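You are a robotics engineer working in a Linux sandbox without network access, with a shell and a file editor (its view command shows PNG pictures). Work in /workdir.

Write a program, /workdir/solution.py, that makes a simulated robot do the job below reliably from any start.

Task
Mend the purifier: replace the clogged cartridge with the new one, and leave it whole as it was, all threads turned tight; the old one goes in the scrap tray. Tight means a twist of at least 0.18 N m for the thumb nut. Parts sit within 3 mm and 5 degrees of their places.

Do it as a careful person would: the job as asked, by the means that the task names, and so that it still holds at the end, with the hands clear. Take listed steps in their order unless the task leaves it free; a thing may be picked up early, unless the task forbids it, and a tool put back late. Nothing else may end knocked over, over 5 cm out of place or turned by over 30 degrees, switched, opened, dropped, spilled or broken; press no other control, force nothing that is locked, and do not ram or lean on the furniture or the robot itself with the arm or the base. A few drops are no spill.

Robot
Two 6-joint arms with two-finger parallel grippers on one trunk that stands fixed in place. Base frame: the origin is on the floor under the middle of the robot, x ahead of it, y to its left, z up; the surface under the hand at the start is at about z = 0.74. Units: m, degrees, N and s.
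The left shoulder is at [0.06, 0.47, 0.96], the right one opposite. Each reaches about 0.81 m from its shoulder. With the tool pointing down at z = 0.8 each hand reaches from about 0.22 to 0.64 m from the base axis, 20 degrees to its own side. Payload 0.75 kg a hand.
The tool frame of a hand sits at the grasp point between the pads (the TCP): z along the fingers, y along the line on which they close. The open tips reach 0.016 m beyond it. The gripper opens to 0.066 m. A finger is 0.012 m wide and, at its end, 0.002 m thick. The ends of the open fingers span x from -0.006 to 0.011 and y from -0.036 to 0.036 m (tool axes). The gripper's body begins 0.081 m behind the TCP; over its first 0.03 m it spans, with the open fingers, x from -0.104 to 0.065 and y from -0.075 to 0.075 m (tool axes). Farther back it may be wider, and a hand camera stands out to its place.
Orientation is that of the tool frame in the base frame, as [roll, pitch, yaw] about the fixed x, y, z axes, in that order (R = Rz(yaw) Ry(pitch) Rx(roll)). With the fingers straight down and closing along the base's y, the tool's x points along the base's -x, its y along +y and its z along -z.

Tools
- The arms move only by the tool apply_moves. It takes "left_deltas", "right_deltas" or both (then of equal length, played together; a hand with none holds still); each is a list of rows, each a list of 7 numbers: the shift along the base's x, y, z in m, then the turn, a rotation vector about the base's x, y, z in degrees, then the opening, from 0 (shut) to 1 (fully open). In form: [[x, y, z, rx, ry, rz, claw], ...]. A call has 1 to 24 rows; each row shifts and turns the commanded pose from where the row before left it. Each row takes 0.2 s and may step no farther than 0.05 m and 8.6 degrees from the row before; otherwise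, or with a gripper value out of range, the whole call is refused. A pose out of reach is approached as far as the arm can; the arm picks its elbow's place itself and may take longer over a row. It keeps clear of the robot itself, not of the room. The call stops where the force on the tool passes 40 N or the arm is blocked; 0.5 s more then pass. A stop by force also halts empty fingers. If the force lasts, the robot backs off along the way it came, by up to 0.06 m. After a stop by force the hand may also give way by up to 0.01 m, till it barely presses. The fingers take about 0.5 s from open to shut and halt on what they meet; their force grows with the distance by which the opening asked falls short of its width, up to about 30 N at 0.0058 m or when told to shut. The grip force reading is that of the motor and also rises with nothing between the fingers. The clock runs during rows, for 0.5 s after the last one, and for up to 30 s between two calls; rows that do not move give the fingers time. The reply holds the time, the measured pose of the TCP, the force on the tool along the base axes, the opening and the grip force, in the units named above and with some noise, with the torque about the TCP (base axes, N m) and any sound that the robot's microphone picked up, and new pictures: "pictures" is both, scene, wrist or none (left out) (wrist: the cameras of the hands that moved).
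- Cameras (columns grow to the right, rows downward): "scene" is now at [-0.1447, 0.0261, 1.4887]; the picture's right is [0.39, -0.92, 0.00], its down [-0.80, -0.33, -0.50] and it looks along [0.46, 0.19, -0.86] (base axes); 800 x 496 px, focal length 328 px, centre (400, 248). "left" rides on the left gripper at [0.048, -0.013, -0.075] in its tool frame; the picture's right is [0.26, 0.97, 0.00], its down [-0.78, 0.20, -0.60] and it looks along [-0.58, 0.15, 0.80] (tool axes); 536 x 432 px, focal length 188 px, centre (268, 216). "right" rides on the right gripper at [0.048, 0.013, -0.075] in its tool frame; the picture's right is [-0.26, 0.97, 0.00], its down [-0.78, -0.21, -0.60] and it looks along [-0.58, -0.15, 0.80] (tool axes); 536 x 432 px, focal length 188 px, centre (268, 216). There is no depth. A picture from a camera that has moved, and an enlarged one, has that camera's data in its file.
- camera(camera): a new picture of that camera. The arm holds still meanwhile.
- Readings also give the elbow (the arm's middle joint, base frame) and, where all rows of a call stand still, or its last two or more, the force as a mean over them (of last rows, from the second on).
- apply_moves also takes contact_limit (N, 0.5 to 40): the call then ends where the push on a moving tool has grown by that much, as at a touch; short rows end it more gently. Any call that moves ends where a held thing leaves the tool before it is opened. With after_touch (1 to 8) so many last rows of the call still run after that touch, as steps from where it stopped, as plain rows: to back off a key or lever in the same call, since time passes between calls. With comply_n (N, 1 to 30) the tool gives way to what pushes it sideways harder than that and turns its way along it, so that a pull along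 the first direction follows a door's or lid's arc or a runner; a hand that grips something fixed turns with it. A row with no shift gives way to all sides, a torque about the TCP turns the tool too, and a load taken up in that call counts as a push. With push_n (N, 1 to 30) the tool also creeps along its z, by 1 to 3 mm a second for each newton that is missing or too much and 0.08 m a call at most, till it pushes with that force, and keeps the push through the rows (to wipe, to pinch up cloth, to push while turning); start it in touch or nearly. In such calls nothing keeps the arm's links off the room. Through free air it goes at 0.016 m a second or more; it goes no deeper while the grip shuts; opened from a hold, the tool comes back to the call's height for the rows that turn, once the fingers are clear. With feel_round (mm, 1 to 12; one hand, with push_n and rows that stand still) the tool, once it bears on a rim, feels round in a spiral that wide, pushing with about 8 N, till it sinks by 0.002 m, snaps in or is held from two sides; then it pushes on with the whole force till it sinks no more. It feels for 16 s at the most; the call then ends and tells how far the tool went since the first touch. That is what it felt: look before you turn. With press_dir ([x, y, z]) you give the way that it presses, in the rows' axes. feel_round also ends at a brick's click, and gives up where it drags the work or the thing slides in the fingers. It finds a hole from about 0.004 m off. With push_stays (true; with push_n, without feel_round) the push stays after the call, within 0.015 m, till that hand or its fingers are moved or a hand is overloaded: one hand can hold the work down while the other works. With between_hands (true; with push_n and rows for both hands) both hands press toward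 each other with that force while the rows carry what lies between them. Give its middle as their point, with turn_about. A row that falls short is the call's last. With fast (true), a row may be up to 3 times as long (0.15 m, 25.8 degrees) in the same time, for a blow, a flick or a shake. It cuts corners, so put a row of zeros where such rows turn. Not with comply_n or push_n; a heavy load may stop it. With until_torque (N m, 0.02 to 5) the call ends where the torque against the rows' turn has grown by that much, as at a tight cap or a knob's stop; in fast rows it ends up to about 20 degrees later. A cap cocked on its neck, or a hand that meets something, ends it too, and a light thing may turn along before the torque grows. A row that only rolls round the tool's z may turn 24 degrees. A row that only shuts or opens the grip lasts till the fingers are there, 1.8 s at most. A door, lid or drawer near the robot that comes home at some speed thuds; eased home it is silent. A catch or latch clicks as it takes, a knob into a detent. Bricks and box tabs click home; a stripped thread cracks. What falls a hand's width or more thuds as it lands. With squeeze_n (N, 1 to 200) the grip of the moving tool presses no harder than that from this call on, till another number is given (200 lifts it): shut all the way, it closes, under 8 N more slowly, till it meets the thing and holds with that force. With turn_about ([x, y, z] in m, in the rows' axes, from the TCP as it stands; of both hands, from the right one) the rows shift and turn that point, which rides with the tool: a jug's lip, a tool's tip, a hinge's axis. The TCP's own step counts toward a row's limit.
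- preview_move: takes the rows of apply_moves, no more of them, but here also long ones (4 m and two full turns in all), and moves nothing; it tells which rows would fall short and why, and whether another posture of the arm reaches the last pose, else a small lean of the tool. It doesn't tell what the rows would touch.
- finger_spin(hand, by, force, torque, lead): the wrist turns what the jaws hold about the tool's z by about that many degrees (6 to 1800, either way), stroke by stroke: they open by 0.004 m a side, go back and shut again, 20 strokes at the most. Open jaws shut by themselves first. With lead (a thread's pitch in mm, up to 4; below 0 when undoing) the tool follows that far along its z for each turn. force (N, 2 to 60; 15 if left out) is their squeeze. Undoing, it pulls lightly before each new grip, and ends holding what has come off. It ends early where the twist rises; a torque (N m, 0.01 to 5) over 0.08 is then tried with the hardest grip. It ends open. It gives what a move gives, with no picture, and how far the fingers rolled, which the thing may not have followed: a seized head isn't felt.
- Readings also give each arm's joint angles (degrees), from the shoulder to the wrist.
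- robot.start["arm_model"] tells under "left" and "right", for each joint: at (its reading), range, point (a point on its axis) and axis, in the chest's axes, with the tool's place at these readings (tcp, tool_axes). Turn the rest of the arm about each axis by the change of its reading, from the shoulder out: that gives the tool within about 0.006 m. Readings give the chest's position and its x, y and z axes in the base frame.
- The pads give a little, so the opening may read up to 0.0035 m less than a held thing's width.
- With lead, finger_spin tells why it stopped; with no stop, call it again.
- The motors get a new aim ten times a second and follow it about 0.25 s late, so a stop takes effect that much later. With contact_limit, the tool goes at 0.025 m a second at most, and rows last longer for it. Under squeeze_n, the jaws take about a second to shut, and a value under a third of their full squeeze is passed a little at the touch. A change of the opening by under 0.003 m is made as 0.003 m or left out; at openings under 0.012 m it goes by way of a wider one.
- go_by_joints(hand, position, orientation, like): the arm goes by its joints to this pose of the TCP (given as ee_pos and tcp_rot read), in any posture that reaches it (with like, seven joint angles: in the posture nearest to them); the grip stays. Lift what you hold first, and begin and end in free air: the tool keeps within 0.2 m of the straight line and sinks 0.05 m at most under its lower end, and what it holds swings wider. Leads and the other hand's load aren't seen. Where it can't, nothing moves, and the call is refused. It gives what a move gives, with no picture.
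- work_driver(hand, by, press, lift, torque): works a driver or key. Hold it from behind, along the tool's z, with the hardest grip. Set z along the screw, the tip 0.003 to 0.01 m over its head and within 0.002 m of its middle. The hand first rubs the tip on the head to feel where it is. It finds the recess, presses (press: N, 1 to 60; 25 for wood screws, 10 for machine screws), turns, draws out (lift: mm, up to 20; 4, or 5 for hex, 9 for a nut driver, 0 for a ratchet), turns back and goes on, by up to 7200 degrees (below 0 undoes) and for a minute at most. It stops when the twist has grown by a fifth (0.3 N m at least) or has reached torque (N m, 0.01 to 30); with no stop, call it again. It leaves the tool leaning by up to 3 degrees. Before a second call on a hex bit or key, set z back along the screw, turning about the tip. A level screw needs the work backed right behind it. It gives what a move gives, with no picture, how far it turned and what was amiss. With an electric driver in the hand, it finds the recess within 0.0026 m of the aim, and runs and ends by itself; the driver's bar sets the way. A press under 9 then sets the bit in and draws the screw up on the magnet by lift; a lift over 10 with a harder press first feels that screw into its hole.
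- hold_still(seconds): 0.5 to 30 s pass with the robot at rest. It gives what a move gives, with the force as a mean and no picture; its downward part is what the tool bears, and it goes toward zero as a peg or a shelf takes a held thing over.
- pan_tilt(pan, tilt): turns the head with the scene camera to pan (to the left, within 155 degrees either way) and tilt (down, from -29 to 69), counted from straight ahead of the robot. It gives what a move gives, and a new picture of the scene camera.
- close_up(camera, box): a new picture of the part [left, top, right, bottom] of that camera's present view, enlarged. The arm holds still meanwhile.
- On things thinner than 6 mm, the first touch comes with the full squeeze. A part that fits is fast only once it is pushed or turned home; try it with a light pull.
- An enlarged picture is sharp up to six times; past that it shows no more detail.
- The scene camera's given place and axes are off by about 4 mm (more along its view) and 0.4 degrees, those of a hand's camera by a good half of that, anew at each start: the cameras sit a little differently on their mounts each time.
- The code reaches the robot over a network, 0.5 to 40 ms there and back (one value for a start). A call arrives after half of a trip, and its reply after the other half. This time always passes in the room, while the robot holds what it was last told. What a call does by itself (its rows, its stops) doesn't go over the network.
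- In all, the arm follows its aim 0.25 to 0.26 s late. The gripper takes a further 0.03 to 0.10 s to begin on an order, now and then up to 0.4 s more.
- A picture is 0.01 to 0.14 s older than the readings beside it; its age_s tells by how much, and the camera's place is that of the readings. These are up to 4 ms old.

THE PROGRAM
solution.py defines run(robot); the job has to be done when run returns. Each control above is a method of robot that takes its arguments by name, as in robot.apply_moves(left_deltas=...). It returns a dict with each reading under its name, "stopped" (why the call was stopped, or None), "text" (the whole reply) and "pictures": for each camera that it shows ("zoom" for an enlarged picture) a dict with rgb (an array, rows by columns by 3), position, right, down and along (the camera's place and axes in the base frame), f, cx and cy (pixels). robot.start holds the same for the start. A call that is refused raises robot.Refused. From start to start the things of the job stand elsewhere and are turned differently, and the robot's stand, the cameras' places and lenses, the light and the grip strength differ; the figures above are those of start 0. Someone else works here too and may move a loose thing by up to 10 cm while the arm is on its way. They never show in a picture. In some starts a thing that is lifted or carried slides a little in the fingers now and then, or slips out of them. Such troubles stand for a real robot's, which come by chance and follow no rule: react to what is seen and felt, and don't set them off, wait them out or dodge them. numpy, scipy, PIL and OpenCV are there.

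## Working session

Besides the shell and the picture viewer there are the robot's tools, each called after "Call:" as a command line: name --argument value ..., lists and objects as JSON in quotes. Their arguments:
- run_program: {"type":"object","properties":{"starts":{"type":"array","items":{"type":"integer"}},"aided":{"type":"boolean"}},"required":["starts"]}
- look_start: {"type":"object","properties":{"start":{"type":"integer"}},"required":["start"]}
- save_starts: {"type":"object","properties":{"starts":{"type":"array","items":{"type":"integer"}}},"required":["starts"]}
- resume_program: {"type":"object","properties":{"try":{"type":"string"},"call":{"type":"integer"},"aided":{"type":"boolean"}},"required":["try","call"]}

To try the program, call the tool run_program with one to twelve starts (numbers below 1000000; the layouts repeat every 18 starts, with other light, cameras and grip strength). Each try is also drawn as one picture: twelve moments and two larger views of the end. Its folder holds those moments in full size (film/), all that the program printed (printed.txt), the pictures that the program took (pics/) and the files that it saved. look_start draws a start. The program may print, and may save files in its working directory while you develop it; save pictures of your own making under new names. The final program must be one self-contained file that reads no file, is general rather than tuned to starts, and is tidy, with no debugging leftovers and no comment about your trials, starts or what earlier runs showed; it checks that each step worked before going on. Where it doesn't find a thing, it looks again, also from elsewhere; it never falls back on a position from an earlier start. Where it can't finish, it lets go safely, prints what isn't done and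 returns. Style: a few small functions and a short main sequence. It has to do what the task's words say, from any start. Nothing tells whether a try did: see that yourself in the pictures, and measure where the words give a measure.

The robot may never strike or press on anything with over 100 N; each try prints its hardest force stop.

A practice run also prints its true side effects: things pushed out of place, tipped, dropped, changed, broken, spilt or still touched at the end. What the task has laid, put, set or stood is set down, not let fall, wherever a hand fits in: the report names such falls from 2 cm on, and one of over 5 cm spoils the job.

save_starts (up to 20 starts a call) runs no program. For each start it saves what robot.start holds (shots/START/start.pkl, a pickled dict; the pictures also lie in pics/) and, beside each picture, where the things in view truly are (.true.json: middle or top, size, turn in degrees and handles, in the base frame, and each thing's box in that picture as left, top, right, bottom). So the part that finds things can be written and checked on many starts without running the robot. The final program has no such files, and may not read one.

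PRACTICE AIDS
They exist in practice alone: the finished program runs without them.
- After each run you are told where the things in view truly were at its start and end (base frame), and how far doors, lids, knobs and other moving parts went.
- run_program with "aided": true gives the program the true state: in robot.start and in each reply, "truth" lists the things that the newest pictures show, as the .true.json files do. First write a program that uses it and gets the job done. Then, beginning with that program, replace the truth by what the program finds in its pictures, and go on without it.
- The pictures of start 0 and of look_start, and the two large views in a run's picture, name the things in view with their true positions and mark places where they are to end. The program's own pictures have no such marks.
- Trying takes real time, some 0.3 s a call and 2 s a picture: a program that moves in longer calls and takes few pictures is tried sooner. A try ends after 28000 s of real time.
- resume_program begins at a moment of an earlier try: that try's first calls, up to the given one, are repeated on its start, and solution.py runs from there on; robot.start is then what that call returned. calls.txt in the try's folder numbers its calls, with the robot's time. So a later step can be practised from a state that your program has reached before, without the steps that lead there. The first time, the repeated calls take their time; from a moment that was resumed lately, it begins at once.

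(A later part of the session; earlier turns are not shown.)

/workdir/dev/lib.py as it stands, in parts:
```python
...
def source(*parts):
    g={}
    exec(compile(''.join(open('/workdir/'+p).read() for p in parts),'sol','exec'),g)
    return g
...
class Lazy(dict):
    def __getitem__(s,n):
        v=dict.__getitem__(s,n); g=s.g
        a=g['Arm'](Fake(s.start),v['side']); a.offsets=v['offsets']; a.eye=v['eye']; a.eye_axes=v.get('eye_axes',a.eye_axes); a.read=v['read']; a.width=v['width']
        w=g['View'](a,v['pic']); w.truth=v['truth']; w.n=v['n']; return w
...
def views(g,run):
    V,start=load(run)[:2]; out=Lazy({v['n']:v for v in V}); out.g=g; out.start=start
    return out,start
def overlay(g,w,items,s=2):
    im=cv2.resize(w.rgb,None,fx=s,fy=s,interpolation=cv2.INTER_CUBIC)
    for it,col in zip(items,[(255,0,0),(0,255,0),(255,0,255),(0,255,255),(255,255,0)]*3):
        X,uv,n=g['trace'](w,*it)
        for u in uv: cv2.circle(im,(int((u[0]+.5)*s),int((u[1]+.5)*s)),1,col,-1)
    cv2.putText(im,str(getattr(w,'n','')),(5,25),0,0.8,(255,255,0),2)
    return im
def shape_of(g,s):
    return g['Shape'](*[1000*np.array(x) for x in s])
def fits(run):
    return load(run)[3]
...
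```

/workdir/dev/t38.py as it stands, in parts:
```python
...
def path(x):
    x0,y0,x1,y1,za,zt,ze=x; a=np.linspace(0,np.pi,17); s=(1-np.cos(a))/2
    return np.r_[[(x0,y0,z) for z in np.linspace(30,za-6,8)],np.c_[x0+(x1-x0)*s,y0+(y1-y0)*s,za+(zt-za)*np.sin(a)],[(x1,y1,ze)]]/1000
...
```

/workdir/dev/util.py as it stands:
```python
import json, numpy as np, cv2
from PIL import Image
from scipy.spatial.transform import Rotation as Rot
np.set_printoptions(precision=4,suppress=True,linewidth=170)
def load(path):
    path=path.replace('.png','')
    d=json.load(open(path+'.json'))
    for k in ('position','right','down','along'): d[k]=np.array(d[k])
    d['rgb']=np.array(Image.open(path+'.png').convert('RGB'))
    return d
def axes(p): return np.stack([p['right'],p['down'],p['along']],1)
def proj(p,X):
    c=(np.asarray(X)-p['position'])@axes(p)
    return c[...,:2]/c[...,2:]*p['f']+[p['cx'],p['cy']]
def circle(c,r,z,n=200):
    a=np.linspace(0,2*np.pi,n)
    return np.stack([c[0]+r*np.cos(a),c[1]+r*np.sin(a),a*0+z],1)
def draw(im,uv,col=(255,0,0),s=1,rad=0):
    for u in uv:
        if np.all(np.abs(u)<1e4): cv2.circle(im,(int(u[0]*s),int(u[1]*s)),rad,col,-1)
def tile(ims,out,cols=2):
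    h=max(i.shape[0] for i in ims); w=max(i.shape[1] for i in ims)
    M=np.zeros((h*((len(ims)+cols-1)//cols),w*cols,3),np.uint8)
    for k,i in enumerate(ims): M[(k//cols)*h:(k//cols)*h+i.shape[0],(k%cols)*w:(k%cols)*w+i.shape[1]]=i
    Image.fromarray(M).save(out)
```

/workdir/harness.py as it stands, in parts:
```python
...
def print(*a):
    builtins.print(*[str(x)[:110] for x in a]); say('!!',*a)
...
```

```bash
cd /workdir/dev; cat > hostats.py <<'E'
import re,glob,numpy as np
rows=[]
for f in sorted(glob.glob('/workdir/runs/02[1-6]_*/out.txt')):
    L=open(f).read().split('\n')
    for i,l in enumerate(L):
        if l.startswith('> hand_over'):
            fs=[]
            for m in L[i+1:i+30]:
                if m.startswith(('>','!!')): break
                if 'fit@' in m: fs.append((float(re.search(r'q=([\d.]+)',m).group(1)),eval(re.search(r'moved=(\[.*?\])',m).group(1))))
            if len(fs)==3: rows.append([x for q,mv in fs for x in (q,*mv)])
            else: print(f,i,fs)
rows=np.array(rows); np.set_printoptions(precision=2,suppress=True,linewidth=170)
print(len(rows)); print(np.percentile(rows,[0,5,25,50,75,95,100],axis=0))
E
python hostats.py; cat ../runs/026_start152/printed.txt | tail -20; cat ../runs/026_start171/printed.txt | tail
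```

```text
/workdir/runs/026_start152/out.txt 538 [(0.53, [-2.9, 40.3, -3.0]), (0.38, [-0.1, 1.7, -9.6])]
/workdir/runs/026_start152/out.txt 555 [(0.51, [-2.6, 24.2, -3.1]), (0.38, [-2.3, 0.5, -1.0])]
/workdir/runs/026_start152/out.txt 585 [(0.47, [2.4, 40.2, -15.6]), (0.38, [-5.9, -0.9, 5.2])]
/workdir/runs/026_start152/out.txt 636 [(0.51, [-5.9, 26.8, -2.6]), (0.39, [0.2, -0.2, -3.4])]
/workdir/runs/026_start152/out.txt 687 [(0.5, [-8.1, 36.4, -3.5]), (0.38, [-2.3, -3.0, -4.3])]
/workdir/runs/026_start152/out.txt 717 [(0.49, [-7.0, 28.0, -2.4]), (0.36, [-5.1, 1.9, -4.4])]
/workdir/runs/026_start152/out.txt 768 [(0.57, [-8.9, 19.9, -1.3]), (0.35, [0.8, 0.1, -8.9])]
73
[[ 0.52 -6.9  -5.9  -4.4   0.63 -1.2  -2.6  -0.9   0.61 -0.6  -0.4  -1.1 ]
 [ 0.58 -4.48 -3.9  -2.48  0.64 -0.5  -1.24 -0.34  0.66 -0.4  -0.4  -0.5 ]
 [ 0.65 -1.5  -1.2  -0.1   0.67 -0.3  -0.3   0.    0.68 -0.2  -0.1  -0.1 ]
 [ 0.7   0.4   0.3   2.4   0.69 -0.1   0.8   0.3   0.7   0.    0.1   0.2 ]
 [ 0.74  2.2   1.3   3.7   0.73  0.1   1.7   0.6   0.72  0.2   0.3   0.4 ]
 [ 0.77  5.32  4.4   5.62  0.75  0.34  2.78  2.42  0.76  0.4   0.5   0.64]
 [ 0.82  7.2   5.2   6.3   0.77  0.7   4.2   3.4   0.77  0.8   0.7   1.3 ]]
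Mishap: the right hand does not see the clogged cartridge that it is to take
Mishap: the right hand does not see the clogged cartridge that it is to take
Mishap: the right hand does not see the clogged cartridge that it is to take
Mishap: the right hand does not see the clogged cartridge that it is to take
Mishap: the right hand does not see the clogged cartridge that it is to take
Mishap: the right hand does not see the clogged cartridge that it is to take
Mishap: the right hand does not see the clogged cartridge that it is to take
Not done: put the clogged cartridge in the scrap tray; put the new cartridge on; put the centring ring on; put the carbo
Mishap: the clogged cartridge slipped out of the fingers
Mishap: the housing with its lid slipped out of the fingers
```

```bash
cd /workdir/dev; cat > v152b.py <<'E'
from lib import *
import time
g=source('part1.py','part2.py','part3.py')
run='026_start152'
V,start=views(g,run); F=fits(run)
print([(n,dict.__getitem__(V,n)['side'],dict.__getitem__(V,n)['pic']['f']) for n in V.keys() if n>350][:30])
ims=[]
inh=np.array([2.4,0.5,54.9])/1000; Rin=g['align'](g['UP'],np.array([0.0026,-0.0109,-1]))
Rin=np.diag([1.,-1,-1])
for n in (375,394,401,408):
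    w=V[n]; p,R=w.tcp,w.tool
    pad=p+R@np.array([0.003,0,0.010]); res=[]
    t=time.time()
    for a in np.radians(np.arange(-48,49,12)):
        S=g['turn'](R[:,1]*a); foot=pad+S@(p+R@inh-pad); axes=S@R@Rin
        q,f,ax=g['fit'](w,g['CARTRIDGE'],foot,axes,0.006,0.004,0.05)
        res.append((q,f,ax)); print(n,round(np.degrees(a)),round(q,2),(f-p)@R*1000,ax[:,2]@R)
    print(time.time()-t)
    b=g['best'](res)
    ims.append(overlay(g,w,[(g['CARTRIDGE'],res[4][1],res[4][2]),(g['CARTRIDGE'],b[1],b[2])],3)[500:1296,300:1300])
tile(ims,'/tmp/a.png',2)
E
python v152b.py
```

```text
[(357, 'right', 494.8), (359, 'right', 718.1), (366, 'right', 494.8), (368, 'right', 718.1), (375, 'left', 187.8), (376, 'left', 409.3), (377, 'left', 559.4), (378, 'left', 493.5), (379, 'left', 409.3), (385, 'right', 494.8), (387, 'right', 711.8), (394, 'left', 187.8), (395, 'left', 407.6), (396, 'left', 559.4), (397, 'left', 491.8), (398, 'left', 687.7), (401, 'left', 187.8), (402, 'left', 658.1), (403, 'left', 588.8), (404, 'left', 420.5), (405, 'left', 419.5), (408, 'left', 187.8), (409, 'left', 532.7), (410, 'left', 744.5), (411, 'left', 610.1), (412, 'left', 605.6), (418, 'right', 493.5), (420, 'right', 714.1), (427, 'left', 187.8), (428, 'left', 407.6)]
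375 -48 0.52 [-42.8682   6.5708  42.1324] [ 0.7491 -0.0759 -0.6581]
375 -36 0.46 [-23.8477  -3.7469  44.8427] [ 0.517   0.0368 -0.8552]
375 -24 0.59 [-13.4342  -3.3576  48.276 ] [ 0.3488  0.0277 -0.9368]
375 -12 0.62 [-11.4576  -0.8182  49.2388] [ 0.3136 -0.0127 -0.9495]
375 0 0.46 [ 3.5575  0.2478 55.2107] [ 0.051  -0.0261 -0.9984]
375 12 0.51 [14.9796  0.7625 59.9092] [-0.1806 -0.0217 -0.9833]
375 24 0.51 [22.8411  1.1545 54.1189] [-0.3563 -0.0201 -0.9341]
375 36 0.4 [24.8678  1.1369 52.1514] [-0.5539 -0.0179 -0.8324]
375 48 0.33 [33.594  -6.5188 43.4953] [-0.7316  0.0282 -0.6811]
1.0912234783172607
394 -48 0.38 [-34.0179   4.0457  40.5319] [ 0.7054 -0.0528 -0.7069]
394 -36 0.44 [-19.9208  -0.4574  44.3344] [ 0.5258 -0.0203 -0.8504]
394 -24 0.46 [-13.1813  -1.1945  49.7131] [ 0.398  -0.01   -0.9173]
394 -12 0.56 [-6.3432 -1.264  53.6845] [ 0.2736 -0.0099 -0.9618]
394 0 0.45 [ 9.0756 -0.0554 54.6725] [ 0.0125 -0.0023 -0.9999]
394 12 0.42 [12.3735  0.0495 50.6634] [-0.1765  0.0453 -0.9833]
394 24 0.47 [25.604   0.235  56.4053] [-0.346  -0.0118 -0.9382]
394 36 0.36 [28.3983  0.509  54.2824] [-0.5528 -0.0073 -0.8333]
394 48 0.3 [33.6126 -8.0382 40.9564] [-0.7451  0.0321 -0.6662]
1.0643155574798584
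401 -48 0.34 [-28.1186  -8.055   42.9525] [ 0.7072  0.0545 -0.705 ]
401 -36 0.45 [-20.9331  -0.1733  42.9707] [ 0.5485 -0.0223 -0.8358]
401 -24 0.48 [-14.0329   0.5427  48.5263] [ 0.417  -0.0375 -0.9081]
401 -12 0.56 [-5.8709 -1.2734 52.3507] [ 0.2733 -0.006  -0.9619]
401 0 0.41 [ 8.3074 -0.639  55.0317] [ 0.0207 -0.0203 -0.9996]
401 12 0.42 [15.6651 -0.3317 58.3506] [-0.1757  0.0044 -0.9844]
401 24 0.42 [26.0188  0.3463 56.1308] [-0.3712 -0.02   -0.9283]
401 36 0.38 [28.6411  0.6102 52.8595] [-0.5545 -0.007  -0.8321]
401 48 0.33 [36.5784  0.9908 38.6795] [-0.7775  0.0175 -0.6286]
1.0583992004394531
408 -48 0.43 [-35.4622  -2.672   42.6174] [ 0.7143  0.0484 -0.6982]
408 -36 0.44 [-22.1489  -2.9384  43.2008] [ 0.5693  0.0415 -0.8211]
408 -24 0.48 [-11.7634  -3.0082  51.7157] [ 0.3664  0.0238 -0.9302]
408 -12 0.59 [-5.894  -1.0996 52.6745] [ 0.2722 -0.0075 -0.9622]
408 0 0.45 [ 6.8988 -0.3677 54.2332] [ 0.0504 -0.0043 -0.9987]
408 12 0.46 [15.5883  0.1585 54.8602] [-0.1694 -0.0133 -0.9855]
408 24 0.39 [21.5061  0.6062 50.6046] [-0.3924 -0.0063 -0.9198]
408 36 0.38 [28.4084  0.9293 47.1698] [-0.5842 -0.0338 -0.8109]
408 48 0.37 [30.9893  1.2582 41.8208] [-0.7036 -0.0307 -0.7099]
1.0551433563232422
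```

View /tmp/a.png

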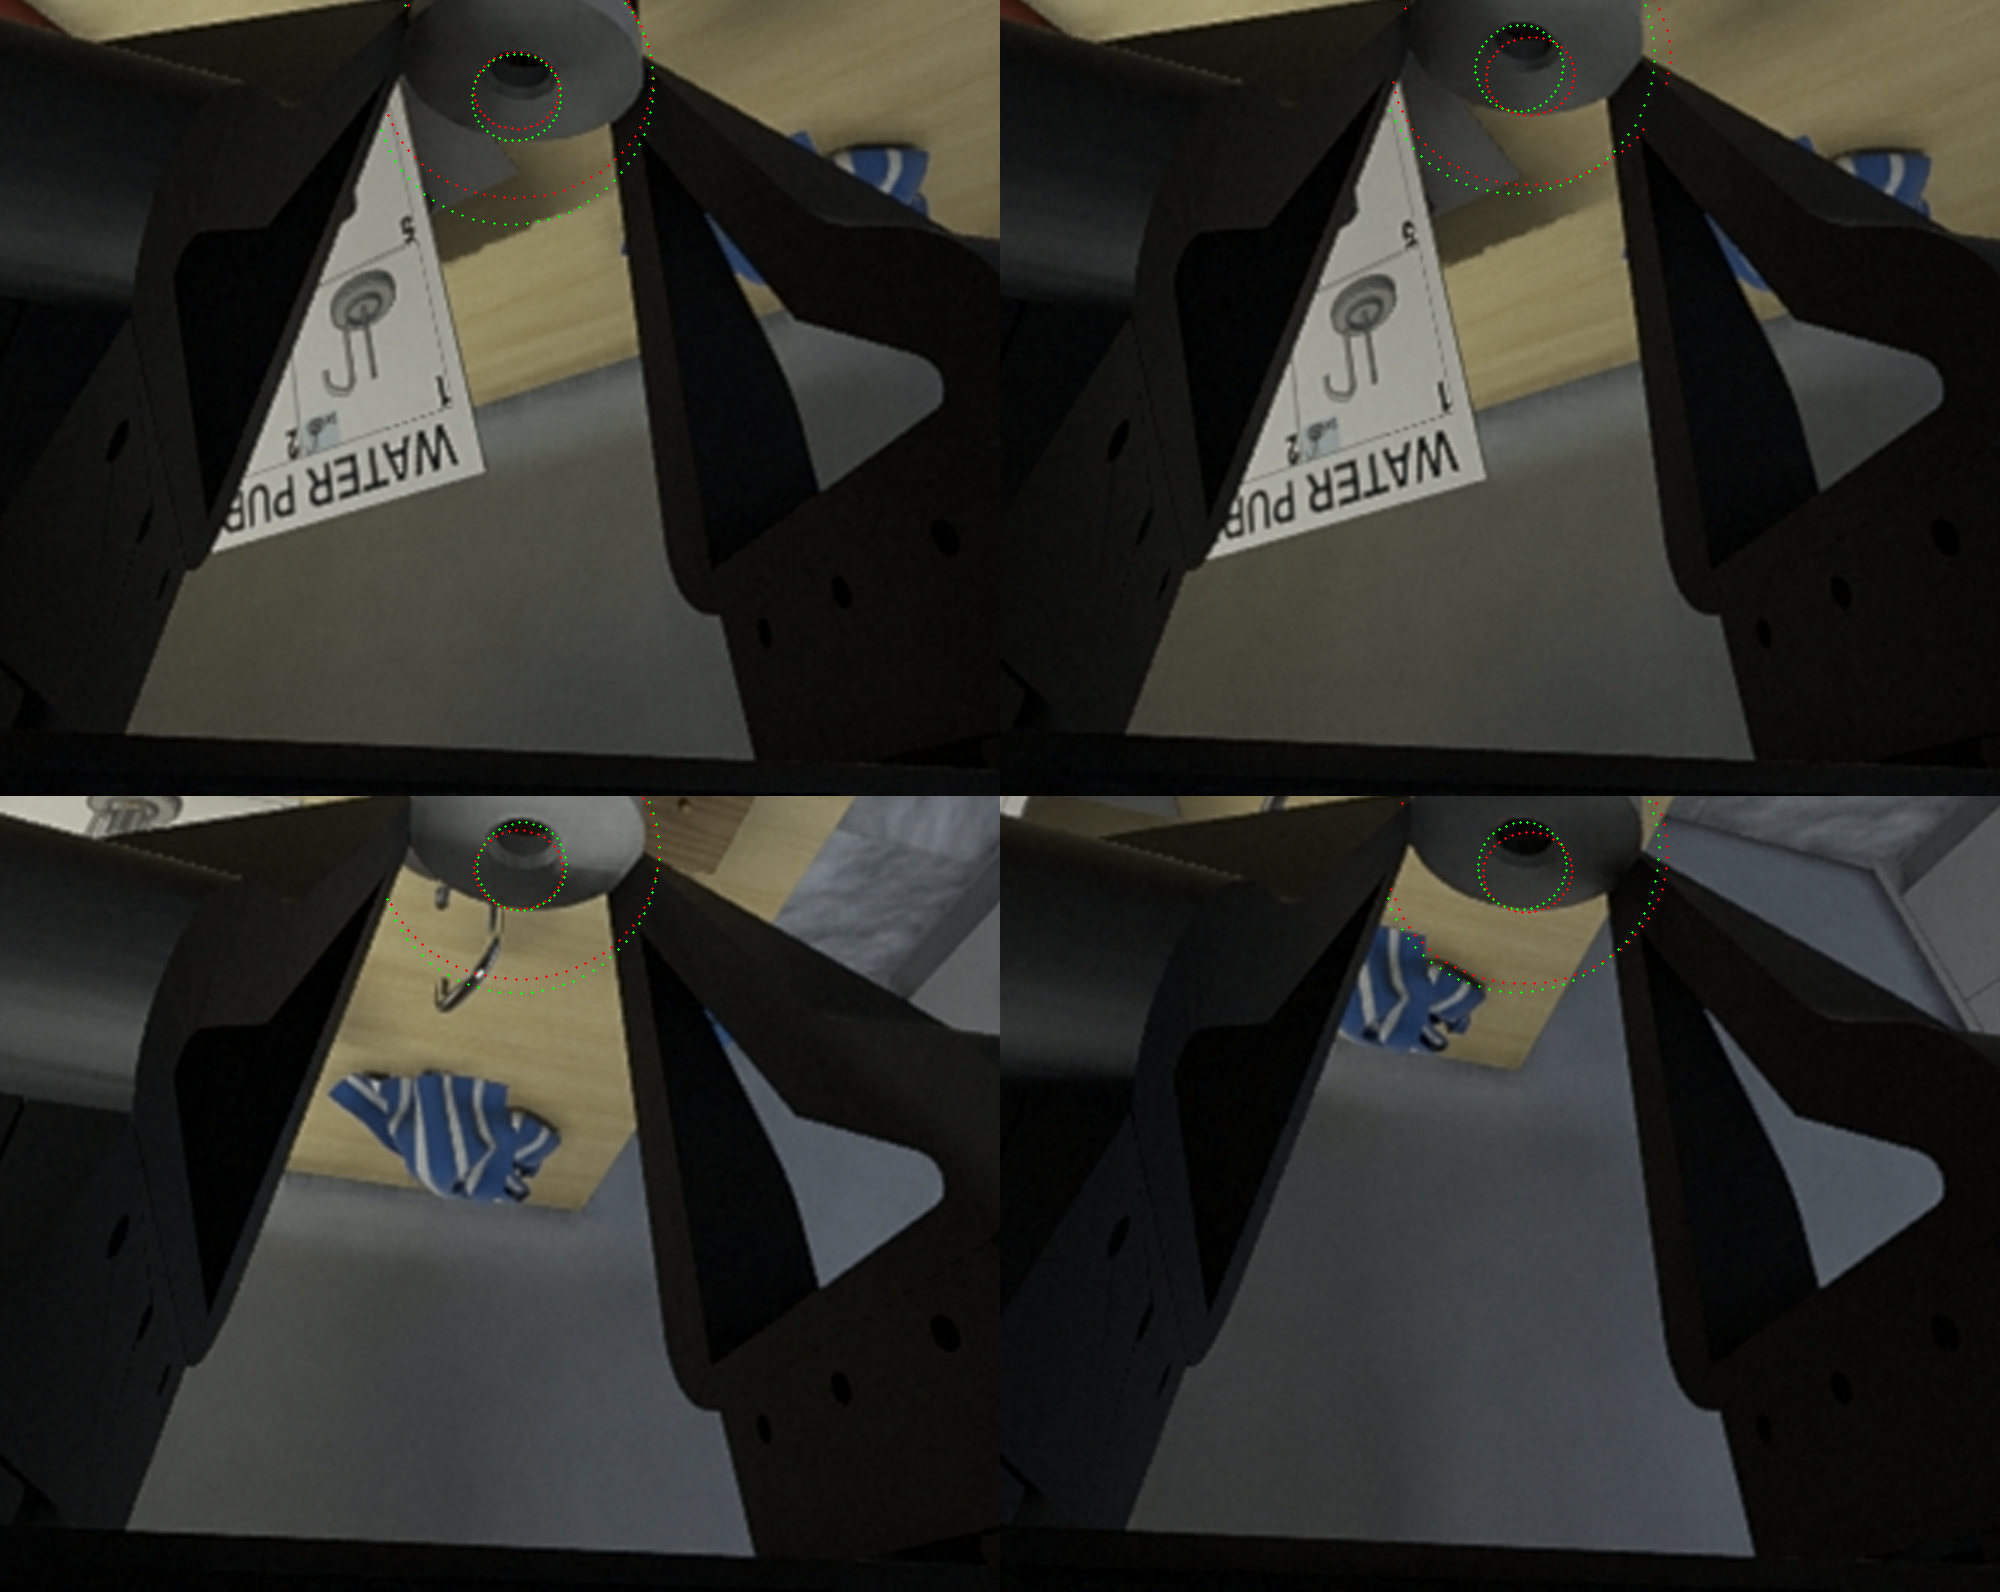

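```bash
cd /workdir/dev; cat > v152b.py <<'E'
from lib import *
import time
g=source('part1.py','part2.py','part3.py')
run='026_start152'
V,start=views(g,run); F=fits(run)
ims=[]
inh=np.array([2.4,0.5,54.9])/1000
Rin=np.diag([1.,-1,-1])
for n in (375,394,401,408):
    w=V[n]; p,R=w.tcp,w.tool
    pad=p+R@np.array([0.003,0,0.010]); res=[]
    t=time.time()
    for a in np.radians(np.arange(-48,49,12)):
        S=g['turn'](R[:,1]*a); foot=pad+S@(p+R@inh-pad); axes=S@R@Rin
        q,f,ax=g['fit'](w,g['CARTRIDGE'],foot+0.005*R[:,2],axes,0.02,0.012,(0.03,0.1))
        res.append((q,f,ax)); print(n,round(np.degrees(a)),round(q,2),(f+ax[:,2]*0.06-p)@R*1000,ax[:,2]@R)
    print(time.time()-t)
    b=g['best'](res)
    ims.append(overlay(g,w,[(g['CARTRIDGE'],res[4][1],res[4][2]),(g['CARTRIDGE'],b[1],b[2])],3)[150:800,450:1150])
tile(ims,'/tmp/a.png',2)
E
python v152b.py
```

```text
375 -48 0.47 [2.0235 2.1873 2.6767] [ 0.756  -0.0603 -0.6517]
375 -36 0.5 [ 7.4686 -1.5349 -7.6154] [ 0.4198 -0.005  -0.9076]
375 -24 0.62 [ 7.578  -1.6861 -8.2494] [ 0.3267  0.0005 -0.9451]
375 -12 0.63 [ 7.5194 -1.6643 -8.1313] [ 0.321  -0.0041 -0.9471]
375 0 0.49 [ 3.6366  0.7789 12.6693] [-0.074   0.0127 -0.9972]
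375 12 0.59 [ 6.7902 -0.4667  4.6196] [-0.277  -0.0348 -0.9602]
375 24 0.7 [3.4496 0.1939 6.2025] [-0.3844 -0.0169 -0.923 ]
375 36 0.55 [-1.0607  1.0458  9.9745] [-0.4852  0.0001 -0.8744]
375 48 0.39 [-9.8981 -8.3872 -9.8937] [-0.6887 -0.0049 -0.725 ]
2.914271593093872
394 -48 0.42 [-12.5568   4.2112  14.2215] [ 0.7802 -0.0006 -0.6255]
394 -36 0.45 [ 13.1622  -2.2657 -11.1351] [ 0.5786 -0.0213 -0.8153]
394 -24 0.56 [ 9.9093 -1.7364 -3.3627] [ 0.2837  0.0028 -0.9589]
394 -12 0.57 [ 9.9068 -1.7632 -3.3739] [ 0.2769 -0.0039 -0.9609]
394 0 0.51 [ 7.4608  0.4397 16.1025] [-0.0957  0.0154 -0.9953]
394 12 0.64 [ 6.3154  0.3375 11.7692] [-0.3551 -0.0064 -0.9348]
394 24 0.65 [ 6.2943  0.3189 11.7195] [-0.362  -0.0052 -0.9322]
394 36 0.7 [ 6.5147  0.1619 11.0302] [-0.3954 -0.0006 -0.9185]
394 48 0.41 [-16.0125  -0.0709  26.382 ] [-0.8277 -0.0021 -0.5612]
2.7549424171447754
401 -48 0.4 [31.6963  2.1404  0.5521] [ 0.6459 -0.0002 -0.7634]
401 -36 0.39 [31.3595  2.1558  0.1059] [ 0.6335  0.0036 -0.7737]
401 -24 0.43 [10.4702 -1.9801 -4.9433] [ 0.36    0.0088 -0.9329]
401 -12 0.56 [ 9.997  -1.7326 -3.5733] [ 0.2759 -0.0042 -0.9612]
401 0 0.5 [ 7.7113 -0.1856 10.834 ] [-0.0519  0.01   -0.9986]
401 12 0.65 [ 6.6383  0.1107 10.0386] [-0.3471 -0.0102 -0.9378]
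401 24 0.67 [ 6.9521 -0.1696  8.2074] [-0.3391 -0.0132 -0.9406]
401 36 0.5 [ 3.2496  1.0737 14.8167] [-0.4575  0.0081 -0.8892]
401 48 0.4 [-10.1789   0.3141  17.5721] [-0.783  -0.0189 -0.6218]
2.894746780395508
408 -48 0.47 [12.0744 -3.0842 -7.7779] [ 0.69   -0.0099 -0.7237]
408 -36 0.52 [15.3283 -1.8877 12.602 ] [ 0.5056  0.0114 -0.8627]
408 -24 0.59 [10.3301 -1.5811 -4.6647] [ 0.2849  0.0058 -0.9585]
408 -12 0.58 [10.0415 -1.7233 -3.9115] [ 0.2763 -0.0032 -0.9611]
408 0 0.51 [10.1396 -1.517  -4.518 ] [ 0.1392 -0.0085 -0.9902]
408 12 0.67 [ 6.0296  0.5194 12.4379] [-0.3584 -0.0034 -0.9335]
408 24 0.69 [ 6.4104  0.2604 11.3101] [-0.4002 -0.0009 -0.9164]
408 36 0.62 [7.6047 0.0264 8.3854] [-0.4432 -0.014  -0.8963]
408 48 0.46 [-11.4955   1.103   19.3362] [-0.832   0.0038 -0.5547]
3.0714800357818604
```

View /tmp/a.png

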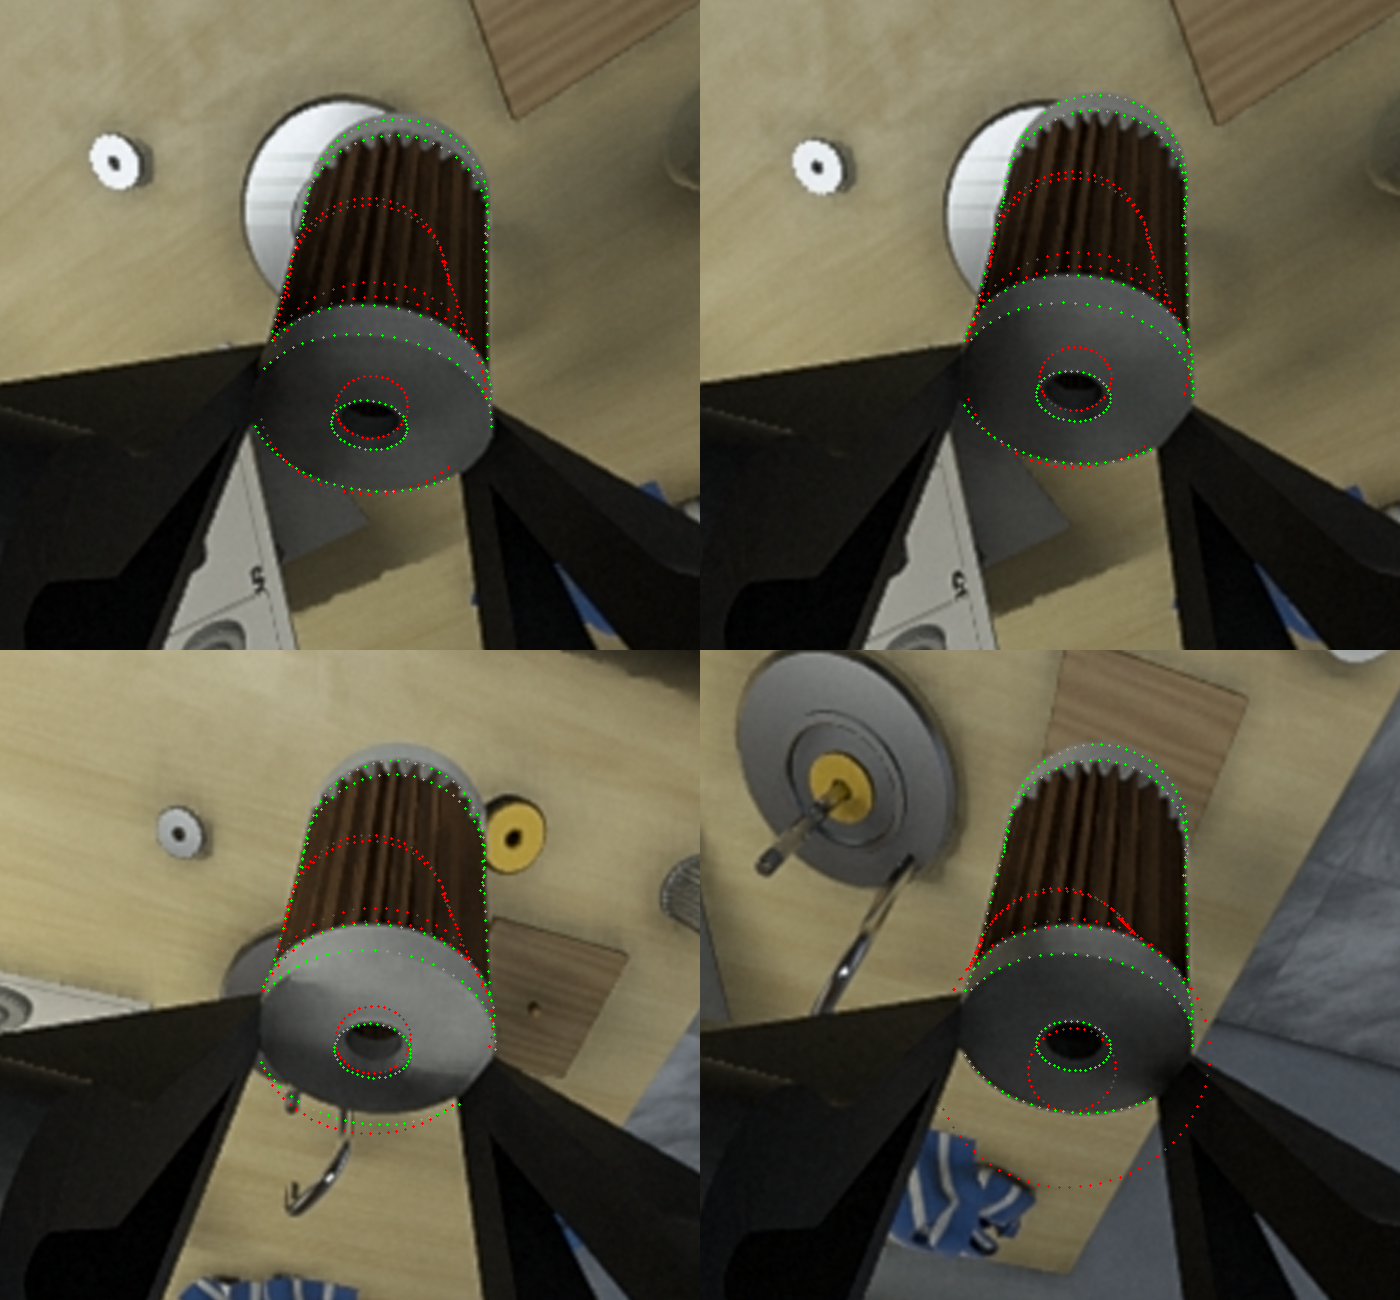

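```bash
cd /workdir/dev; cat > heldtest.py <<'E'
from lib import *
import time,glob,os,sys
g=source('part1.py','part2.py','part3.py')
runs=sorted(os.path.basename(os.path.dirname(f)) for f in glob.glob('/workdir/runs/02[56]_*/views.pkl'))[int(sys.argv[1])::2]
for run in runs:
    V,start=views(g,run); F=fits(run); out=[]
    for f in F:
        if f['args'][:2]!=(0.006,0.004): continue
        s=shape_of(g,f['shape']); h=round(s.solids.max(0)[2]*1000)
        w=V[f['n']]; p,R=w.tcp,w.tool; res=[]
        for S in g['turn'](np.outer(np.radians(range(-45,46,15)) if h==60 else [0],R[:,1])):
            res.append(g['fit'](w,s,p+S@(f['p']-p)+0.005*R[:,2],S@f['R'],0.02,0.012,(0.03,0.1) if h>40 else 0.005))
        b=g['best'](res); o=f['out']
        d=np.linalg.norm(b[1]-o[1])*1000
        out.append(f"{h}@{f['n']}:{o[0]:.2f}/{b[0]:.2f}"+(f"(d{d:.0f})" if d>3 else '')+('***' if b[0]-o[0]>0.05 else ''))
    print(run,' '.join(out),flush=True)
E
(timeout 570 python heldtest.py 0 > /tmp/h0.txt & timeout 570 python heldtest.py 1 > /tmp/h1.txt; wait); cat /tmp/h0.txt /tmp/h1.txt
```

```text
025_start148 60@133:0.67/0.62 15@242:0.57/0.55 110@277:0.83/0.83 22@305:0.88/0.87 8@333:0.90/0.89 60@387:0.74/0.64 60@422:0.78/0.79 8@501:0.89/0.88 22@557:0.76/0.76 110@613:0.83/0.83 15@660:0.61/0.60 15@681:0.63/0.62 15@705:0.60/0.59
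025_start152 60@195:0.59/0.59 15@299:0.54/0.53 110@328:0.33/0.76(d18)*** 22@366:0.88/0.88 8@390:0.92/0.91 60@445:0.76/0.70 60@473:0.77/0.76 8@552:0.82/0.82
025_start163 60@129:0.67/0.67 15@239:0.62/0.61 110@273:0.79/0.79 22@301:0.79/0.79 8@331:0.71/0.71 60@386:0.78/0.66 60@418:0.71/0.71 8@498:0.82/0.82 22@555:0.74/0.73 110@608:0.78/0.79 15@654:0.58/0.58 15@677:0.55/0.54 15@700:0.59/0.59 15@725:0.57/0.57
025_start165 15@167:0.60/0.59 110@198:0.80/0.80 22@227:0.83/0.85 8@259:0.83/0.82 60@310:0.67/0.67 60@345:0.73/0.74 8@421:0.82/0.82 22@472:0.83/0.84 110@523:0.80/0.80 15@568:0.59/0.59
025_start171 60@113:0.71/0.55 15@217:0.59/0.57 110@248:0.67/0.68 22@275:0.79/0.78 8@307:0.76/0.77 60@339:0.76/0.72 60@373:0.61/0.59 8@452:0.81/0.81 8@464:0.83/0.83 8@473:0.83/0.82 8@483:0.82/0.82 8@491:0.83/0.83 8@499:0.83/0.83 8@508:0.84/0.83 8@517:0.82/0.82 8@529:0.83/0.83 8@539:0.82/0.81 8@550:0.82/0.82 8@559:0.83/0.82 8@569:0.82/0.83 8@579:0.83/0.83 8@589:0.82/0.83 8@598:0.81/0.82 8@607:0.82/0.82 8@611:0.81/0.81 8@624:0.82/0.83 8@633:0.83/0.83 8@642:0.81/0.81 8@652:0.82/0.82 8@662:0.82/0.83 8@671:0.82/0.82 8@682:0.82/0.83 8@693:0.82/0.83 8@702:0.83/0.83 8@713:0.82/0.83 8@722:0.82/0.83 8@731:0.82/0.83 8@742:0.82/0.82 8@754:0.82/0.82 8@764:0.81/0.82 8@774:0.83/0.83 8@786:0.82/0.82 8@798:0.84/0.83 8@804:0.82/0.82 8@821:0.86/0.86 8@828:0.90/0.90 22@890:0.76/0.75 110@940:0.73/0.73 110@960:0.41/0.44 110@967:0.44/0.46 110@973:0.41/0.42 110@980:0.41/0.43 110@990:0.40/0.43(d11) 110@999:0.42/0.46(d9) 110@1004:0.40/0.43(d5) 110@1016:0.42/0.47(d13)*** 110@1022:0.45/0.48(d18) 110@1030:0.49/0.51(d11) 110@1036:0.43/0.44 110@1042:0.43/0.42(d7) 15@1075:0.57/0.57
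025_start177 60@137:0.67/0.67 15@255:0.61/0.60 110@286:0.82/0.82 22@317:0.81/0.82 8@345:0.82/0.82 60@399:0.81/0.81 60@430:0.57/0.58 8@508:0.84/0.84 8@525:0.43/0.42 22@576:0.74/0.74 110@626:0.83/0.83 15@672:0.62/0.61 15@696:0.55/0.53
026_start152 60@133:0.64/0.64 15@237:0.56/0.55 110@267:0.79/0.79 22@296:0.82/0.82 8@324:0.76/0.77
026_start167 15@169:0.59/0.58 110@197:0.78/0.78 22@227:0.87/0.86 8@255:0.79/0.79 60@306:0.75/0.52 60@337:0.77/0.77 8@416:0.83/0.84 22@472:0.76/0.76
026_start169 15@178:0.58/0.57 110@211:0.76/0.76 22@246:0.83/0.83 8@274:0.78/0.78 60@326:0.77/0.77 60@359:0.61/0.61 8@438:0.82/0.82 110@493:0.82/0.82 22@580:0.72/0.72 110@629:0.80/0.81 15@673:0.59/0.59
026_start172 15@160:0.60/0.59 110@205:0.79/0.80 22@234:0.86/0.86 8@262:0.78/0.80 60@314:0.56/0.57(d4) 60@346:0.68/0.74*** 60@384:0.80/0.82
026_start176 15@172:0.56/0.54 110@203:0.65/0.65 22@233:0.80/0.80 8@264:0.75/0.76 60@314:0.75/0.75 60@349:0.55/0.66*** 8@430:0.83/0.83 110@488:0.72/0.72 22@577:0.77/0.77 110@629:0.75/0.75 15@676:0.61/0.59
026_start191 15@171:0.56/0.54 110@200:0.71/0.71 22@234:0.75/0.76 8@262:0.75/0.75 60@315:0.65/0.69 60@349:0.57/0.67*** 60@367:0.51/0.68***
025_start150 60@110:0.60/0.58 15@220:0.55/0.52 110@250:0.72/0.72 22@282:0.81/0.81 8@315:0.85/0.85 60@349:0.52/0.76(d3)*** 60@378:0.71/0.71 8@457:0.84/0.84 8@476:0.83/0.83 8@481:0.87/0.87 8@488:0.85/0.83 8@494:0.87/0.86 22@539:0.75/0.76 22@555:0.76/0.76 22@571:0.76/0.76 110@613:0.72/0.72 15@662:0.55/0.53
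025_start162 15@191:0.58/0.57 110@223:0.71/0.71 22@273:0.74/0.74 8@302:0.73/0.74 60@356:0.58/0.57 60@390:0.69/0.69 60@432:0.73/0.73 8@478:0.79/0.80 22@536:0.79/0.79 110@590:0.69/0.69 15@635:0.57/0.56
025_start164 60@120:0.62/0.71*** 15@230:0.62/0.62 110@262:0.73/0.73 22@293:0.74/0.75 8@325:0.83/0.83 60@361:0.84/0.58(d5) 60@393:0.64/0.64 60@435:0.65/0.67 60@441:0.63/0.64 60@447:0.62/0.65 8@491:0.82/0.81 8@506:0.82/0.82 8@520:0.83/0.82 22@631:0.74/0.74 110@683:0.80/0.80 15@727:0.60/0.58
025_start167 15@194:0.63/0.63 110@226:0.77/0.77 22@254:0.84/0.84 8@281:0.83/0.82 60@331:0.76/0.75 60@362:0.76/0.76
025_start175 15@169:0.57/0.56 110@197:0.75/0.75 22@228:0.81/0.81 8@263:0.82/0.83 60@311:0.63/0.60 60@341:0.75/0.75 60@383:0.83/0.84 8@426:0.79/0.78 22@483:0.80/0.80 110@539:0.84/0.84 15@583:0.61/0.60
025_start178 60@129:0.57/0.55 15@235:0.58/0.57 110@268:0.67/0.68 22@297:0.82/0.82 8@330:0.83/0.83 60@379:0.56/0.71*** 60@411:0.70/0.69 8@490:0.82/0.82 22@548:0.76/0.77 110@599:0.75/0.76 15@640:0.62/0.60
026_start164 60@119:0.64/0.63 15@224:0.61/0.59 110@254:0.75/0.75 22@284:0.72/0.72 8@315:0.85/0.86 60@345:0.79/0.79 60@378:0.64/0.66 8@459:0.82/0.82 22@515:0.76/0.75 110@566:0.76/0.76 15@609:0.55/0.56
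026_start168 60@106:0.61/0.65 15@210:0.54/0.52 110@242:0.72/0.72 22@275:0.76/0.75 8@308:0.83/0.83 60@342:0.71/0.71 60@374:0.69/0.69 60@391:0.70/0.70 60@418:0.74/0.74 8@463:0.81/0.81 8@477:0.81/0.81 8@485:0.81/0.81 110@533:0.71/0.71 22@618:0.72/0.72 110@667:0.73/0.73 110@687:0.64/0.68 15@716:0.57/0.57
026_start171 60@109:0.75/0.74 15@209:0.59/0.58 110@258:0.74/0.74 22@292:0.78/0.77 8@325:0.85/0.85 60@357:0.77/0.78 60@389:0.68/0.67 8@467:0.82/0.83 22@526:0.76/0.77 110@577:0.73/0.74 15@620:0.56/0.56
026_start174 15@174:0.60/0.60 110@201:0.79/0.79 22@231:0.84/0.84 8@266:0.80/0.81 60@320:0.59/0.61 60@355:0.65/0.63 8@436:0.82/0.82
026_start179 15@166:0.58/0.58 110@197:0.72/0.72 22@225:0.80/0.79 8@257:0.79/0.78 60@309:0.77/0.76 60@344:0.58/0.58 60@385:0.55/0.59 60@392:0.59/0.64*** 8@441:0.79/0.79 22@495:0.74/0.74
026_start198 15@172:0.54/0.54 110@206:0.74/0.74 22@238:0.83/0.82 8@267:0.80/0.79 60@323:0.68/0.68 60@359:0.71/0.75 8@436:0.82/0.83 8@450:0.82/0.84 8@461:0.83/0.84 8@471:0.82/0.82 22@521:0.82/0.82 110@569:0.79/0.79 15@613:0.57/0.54
```

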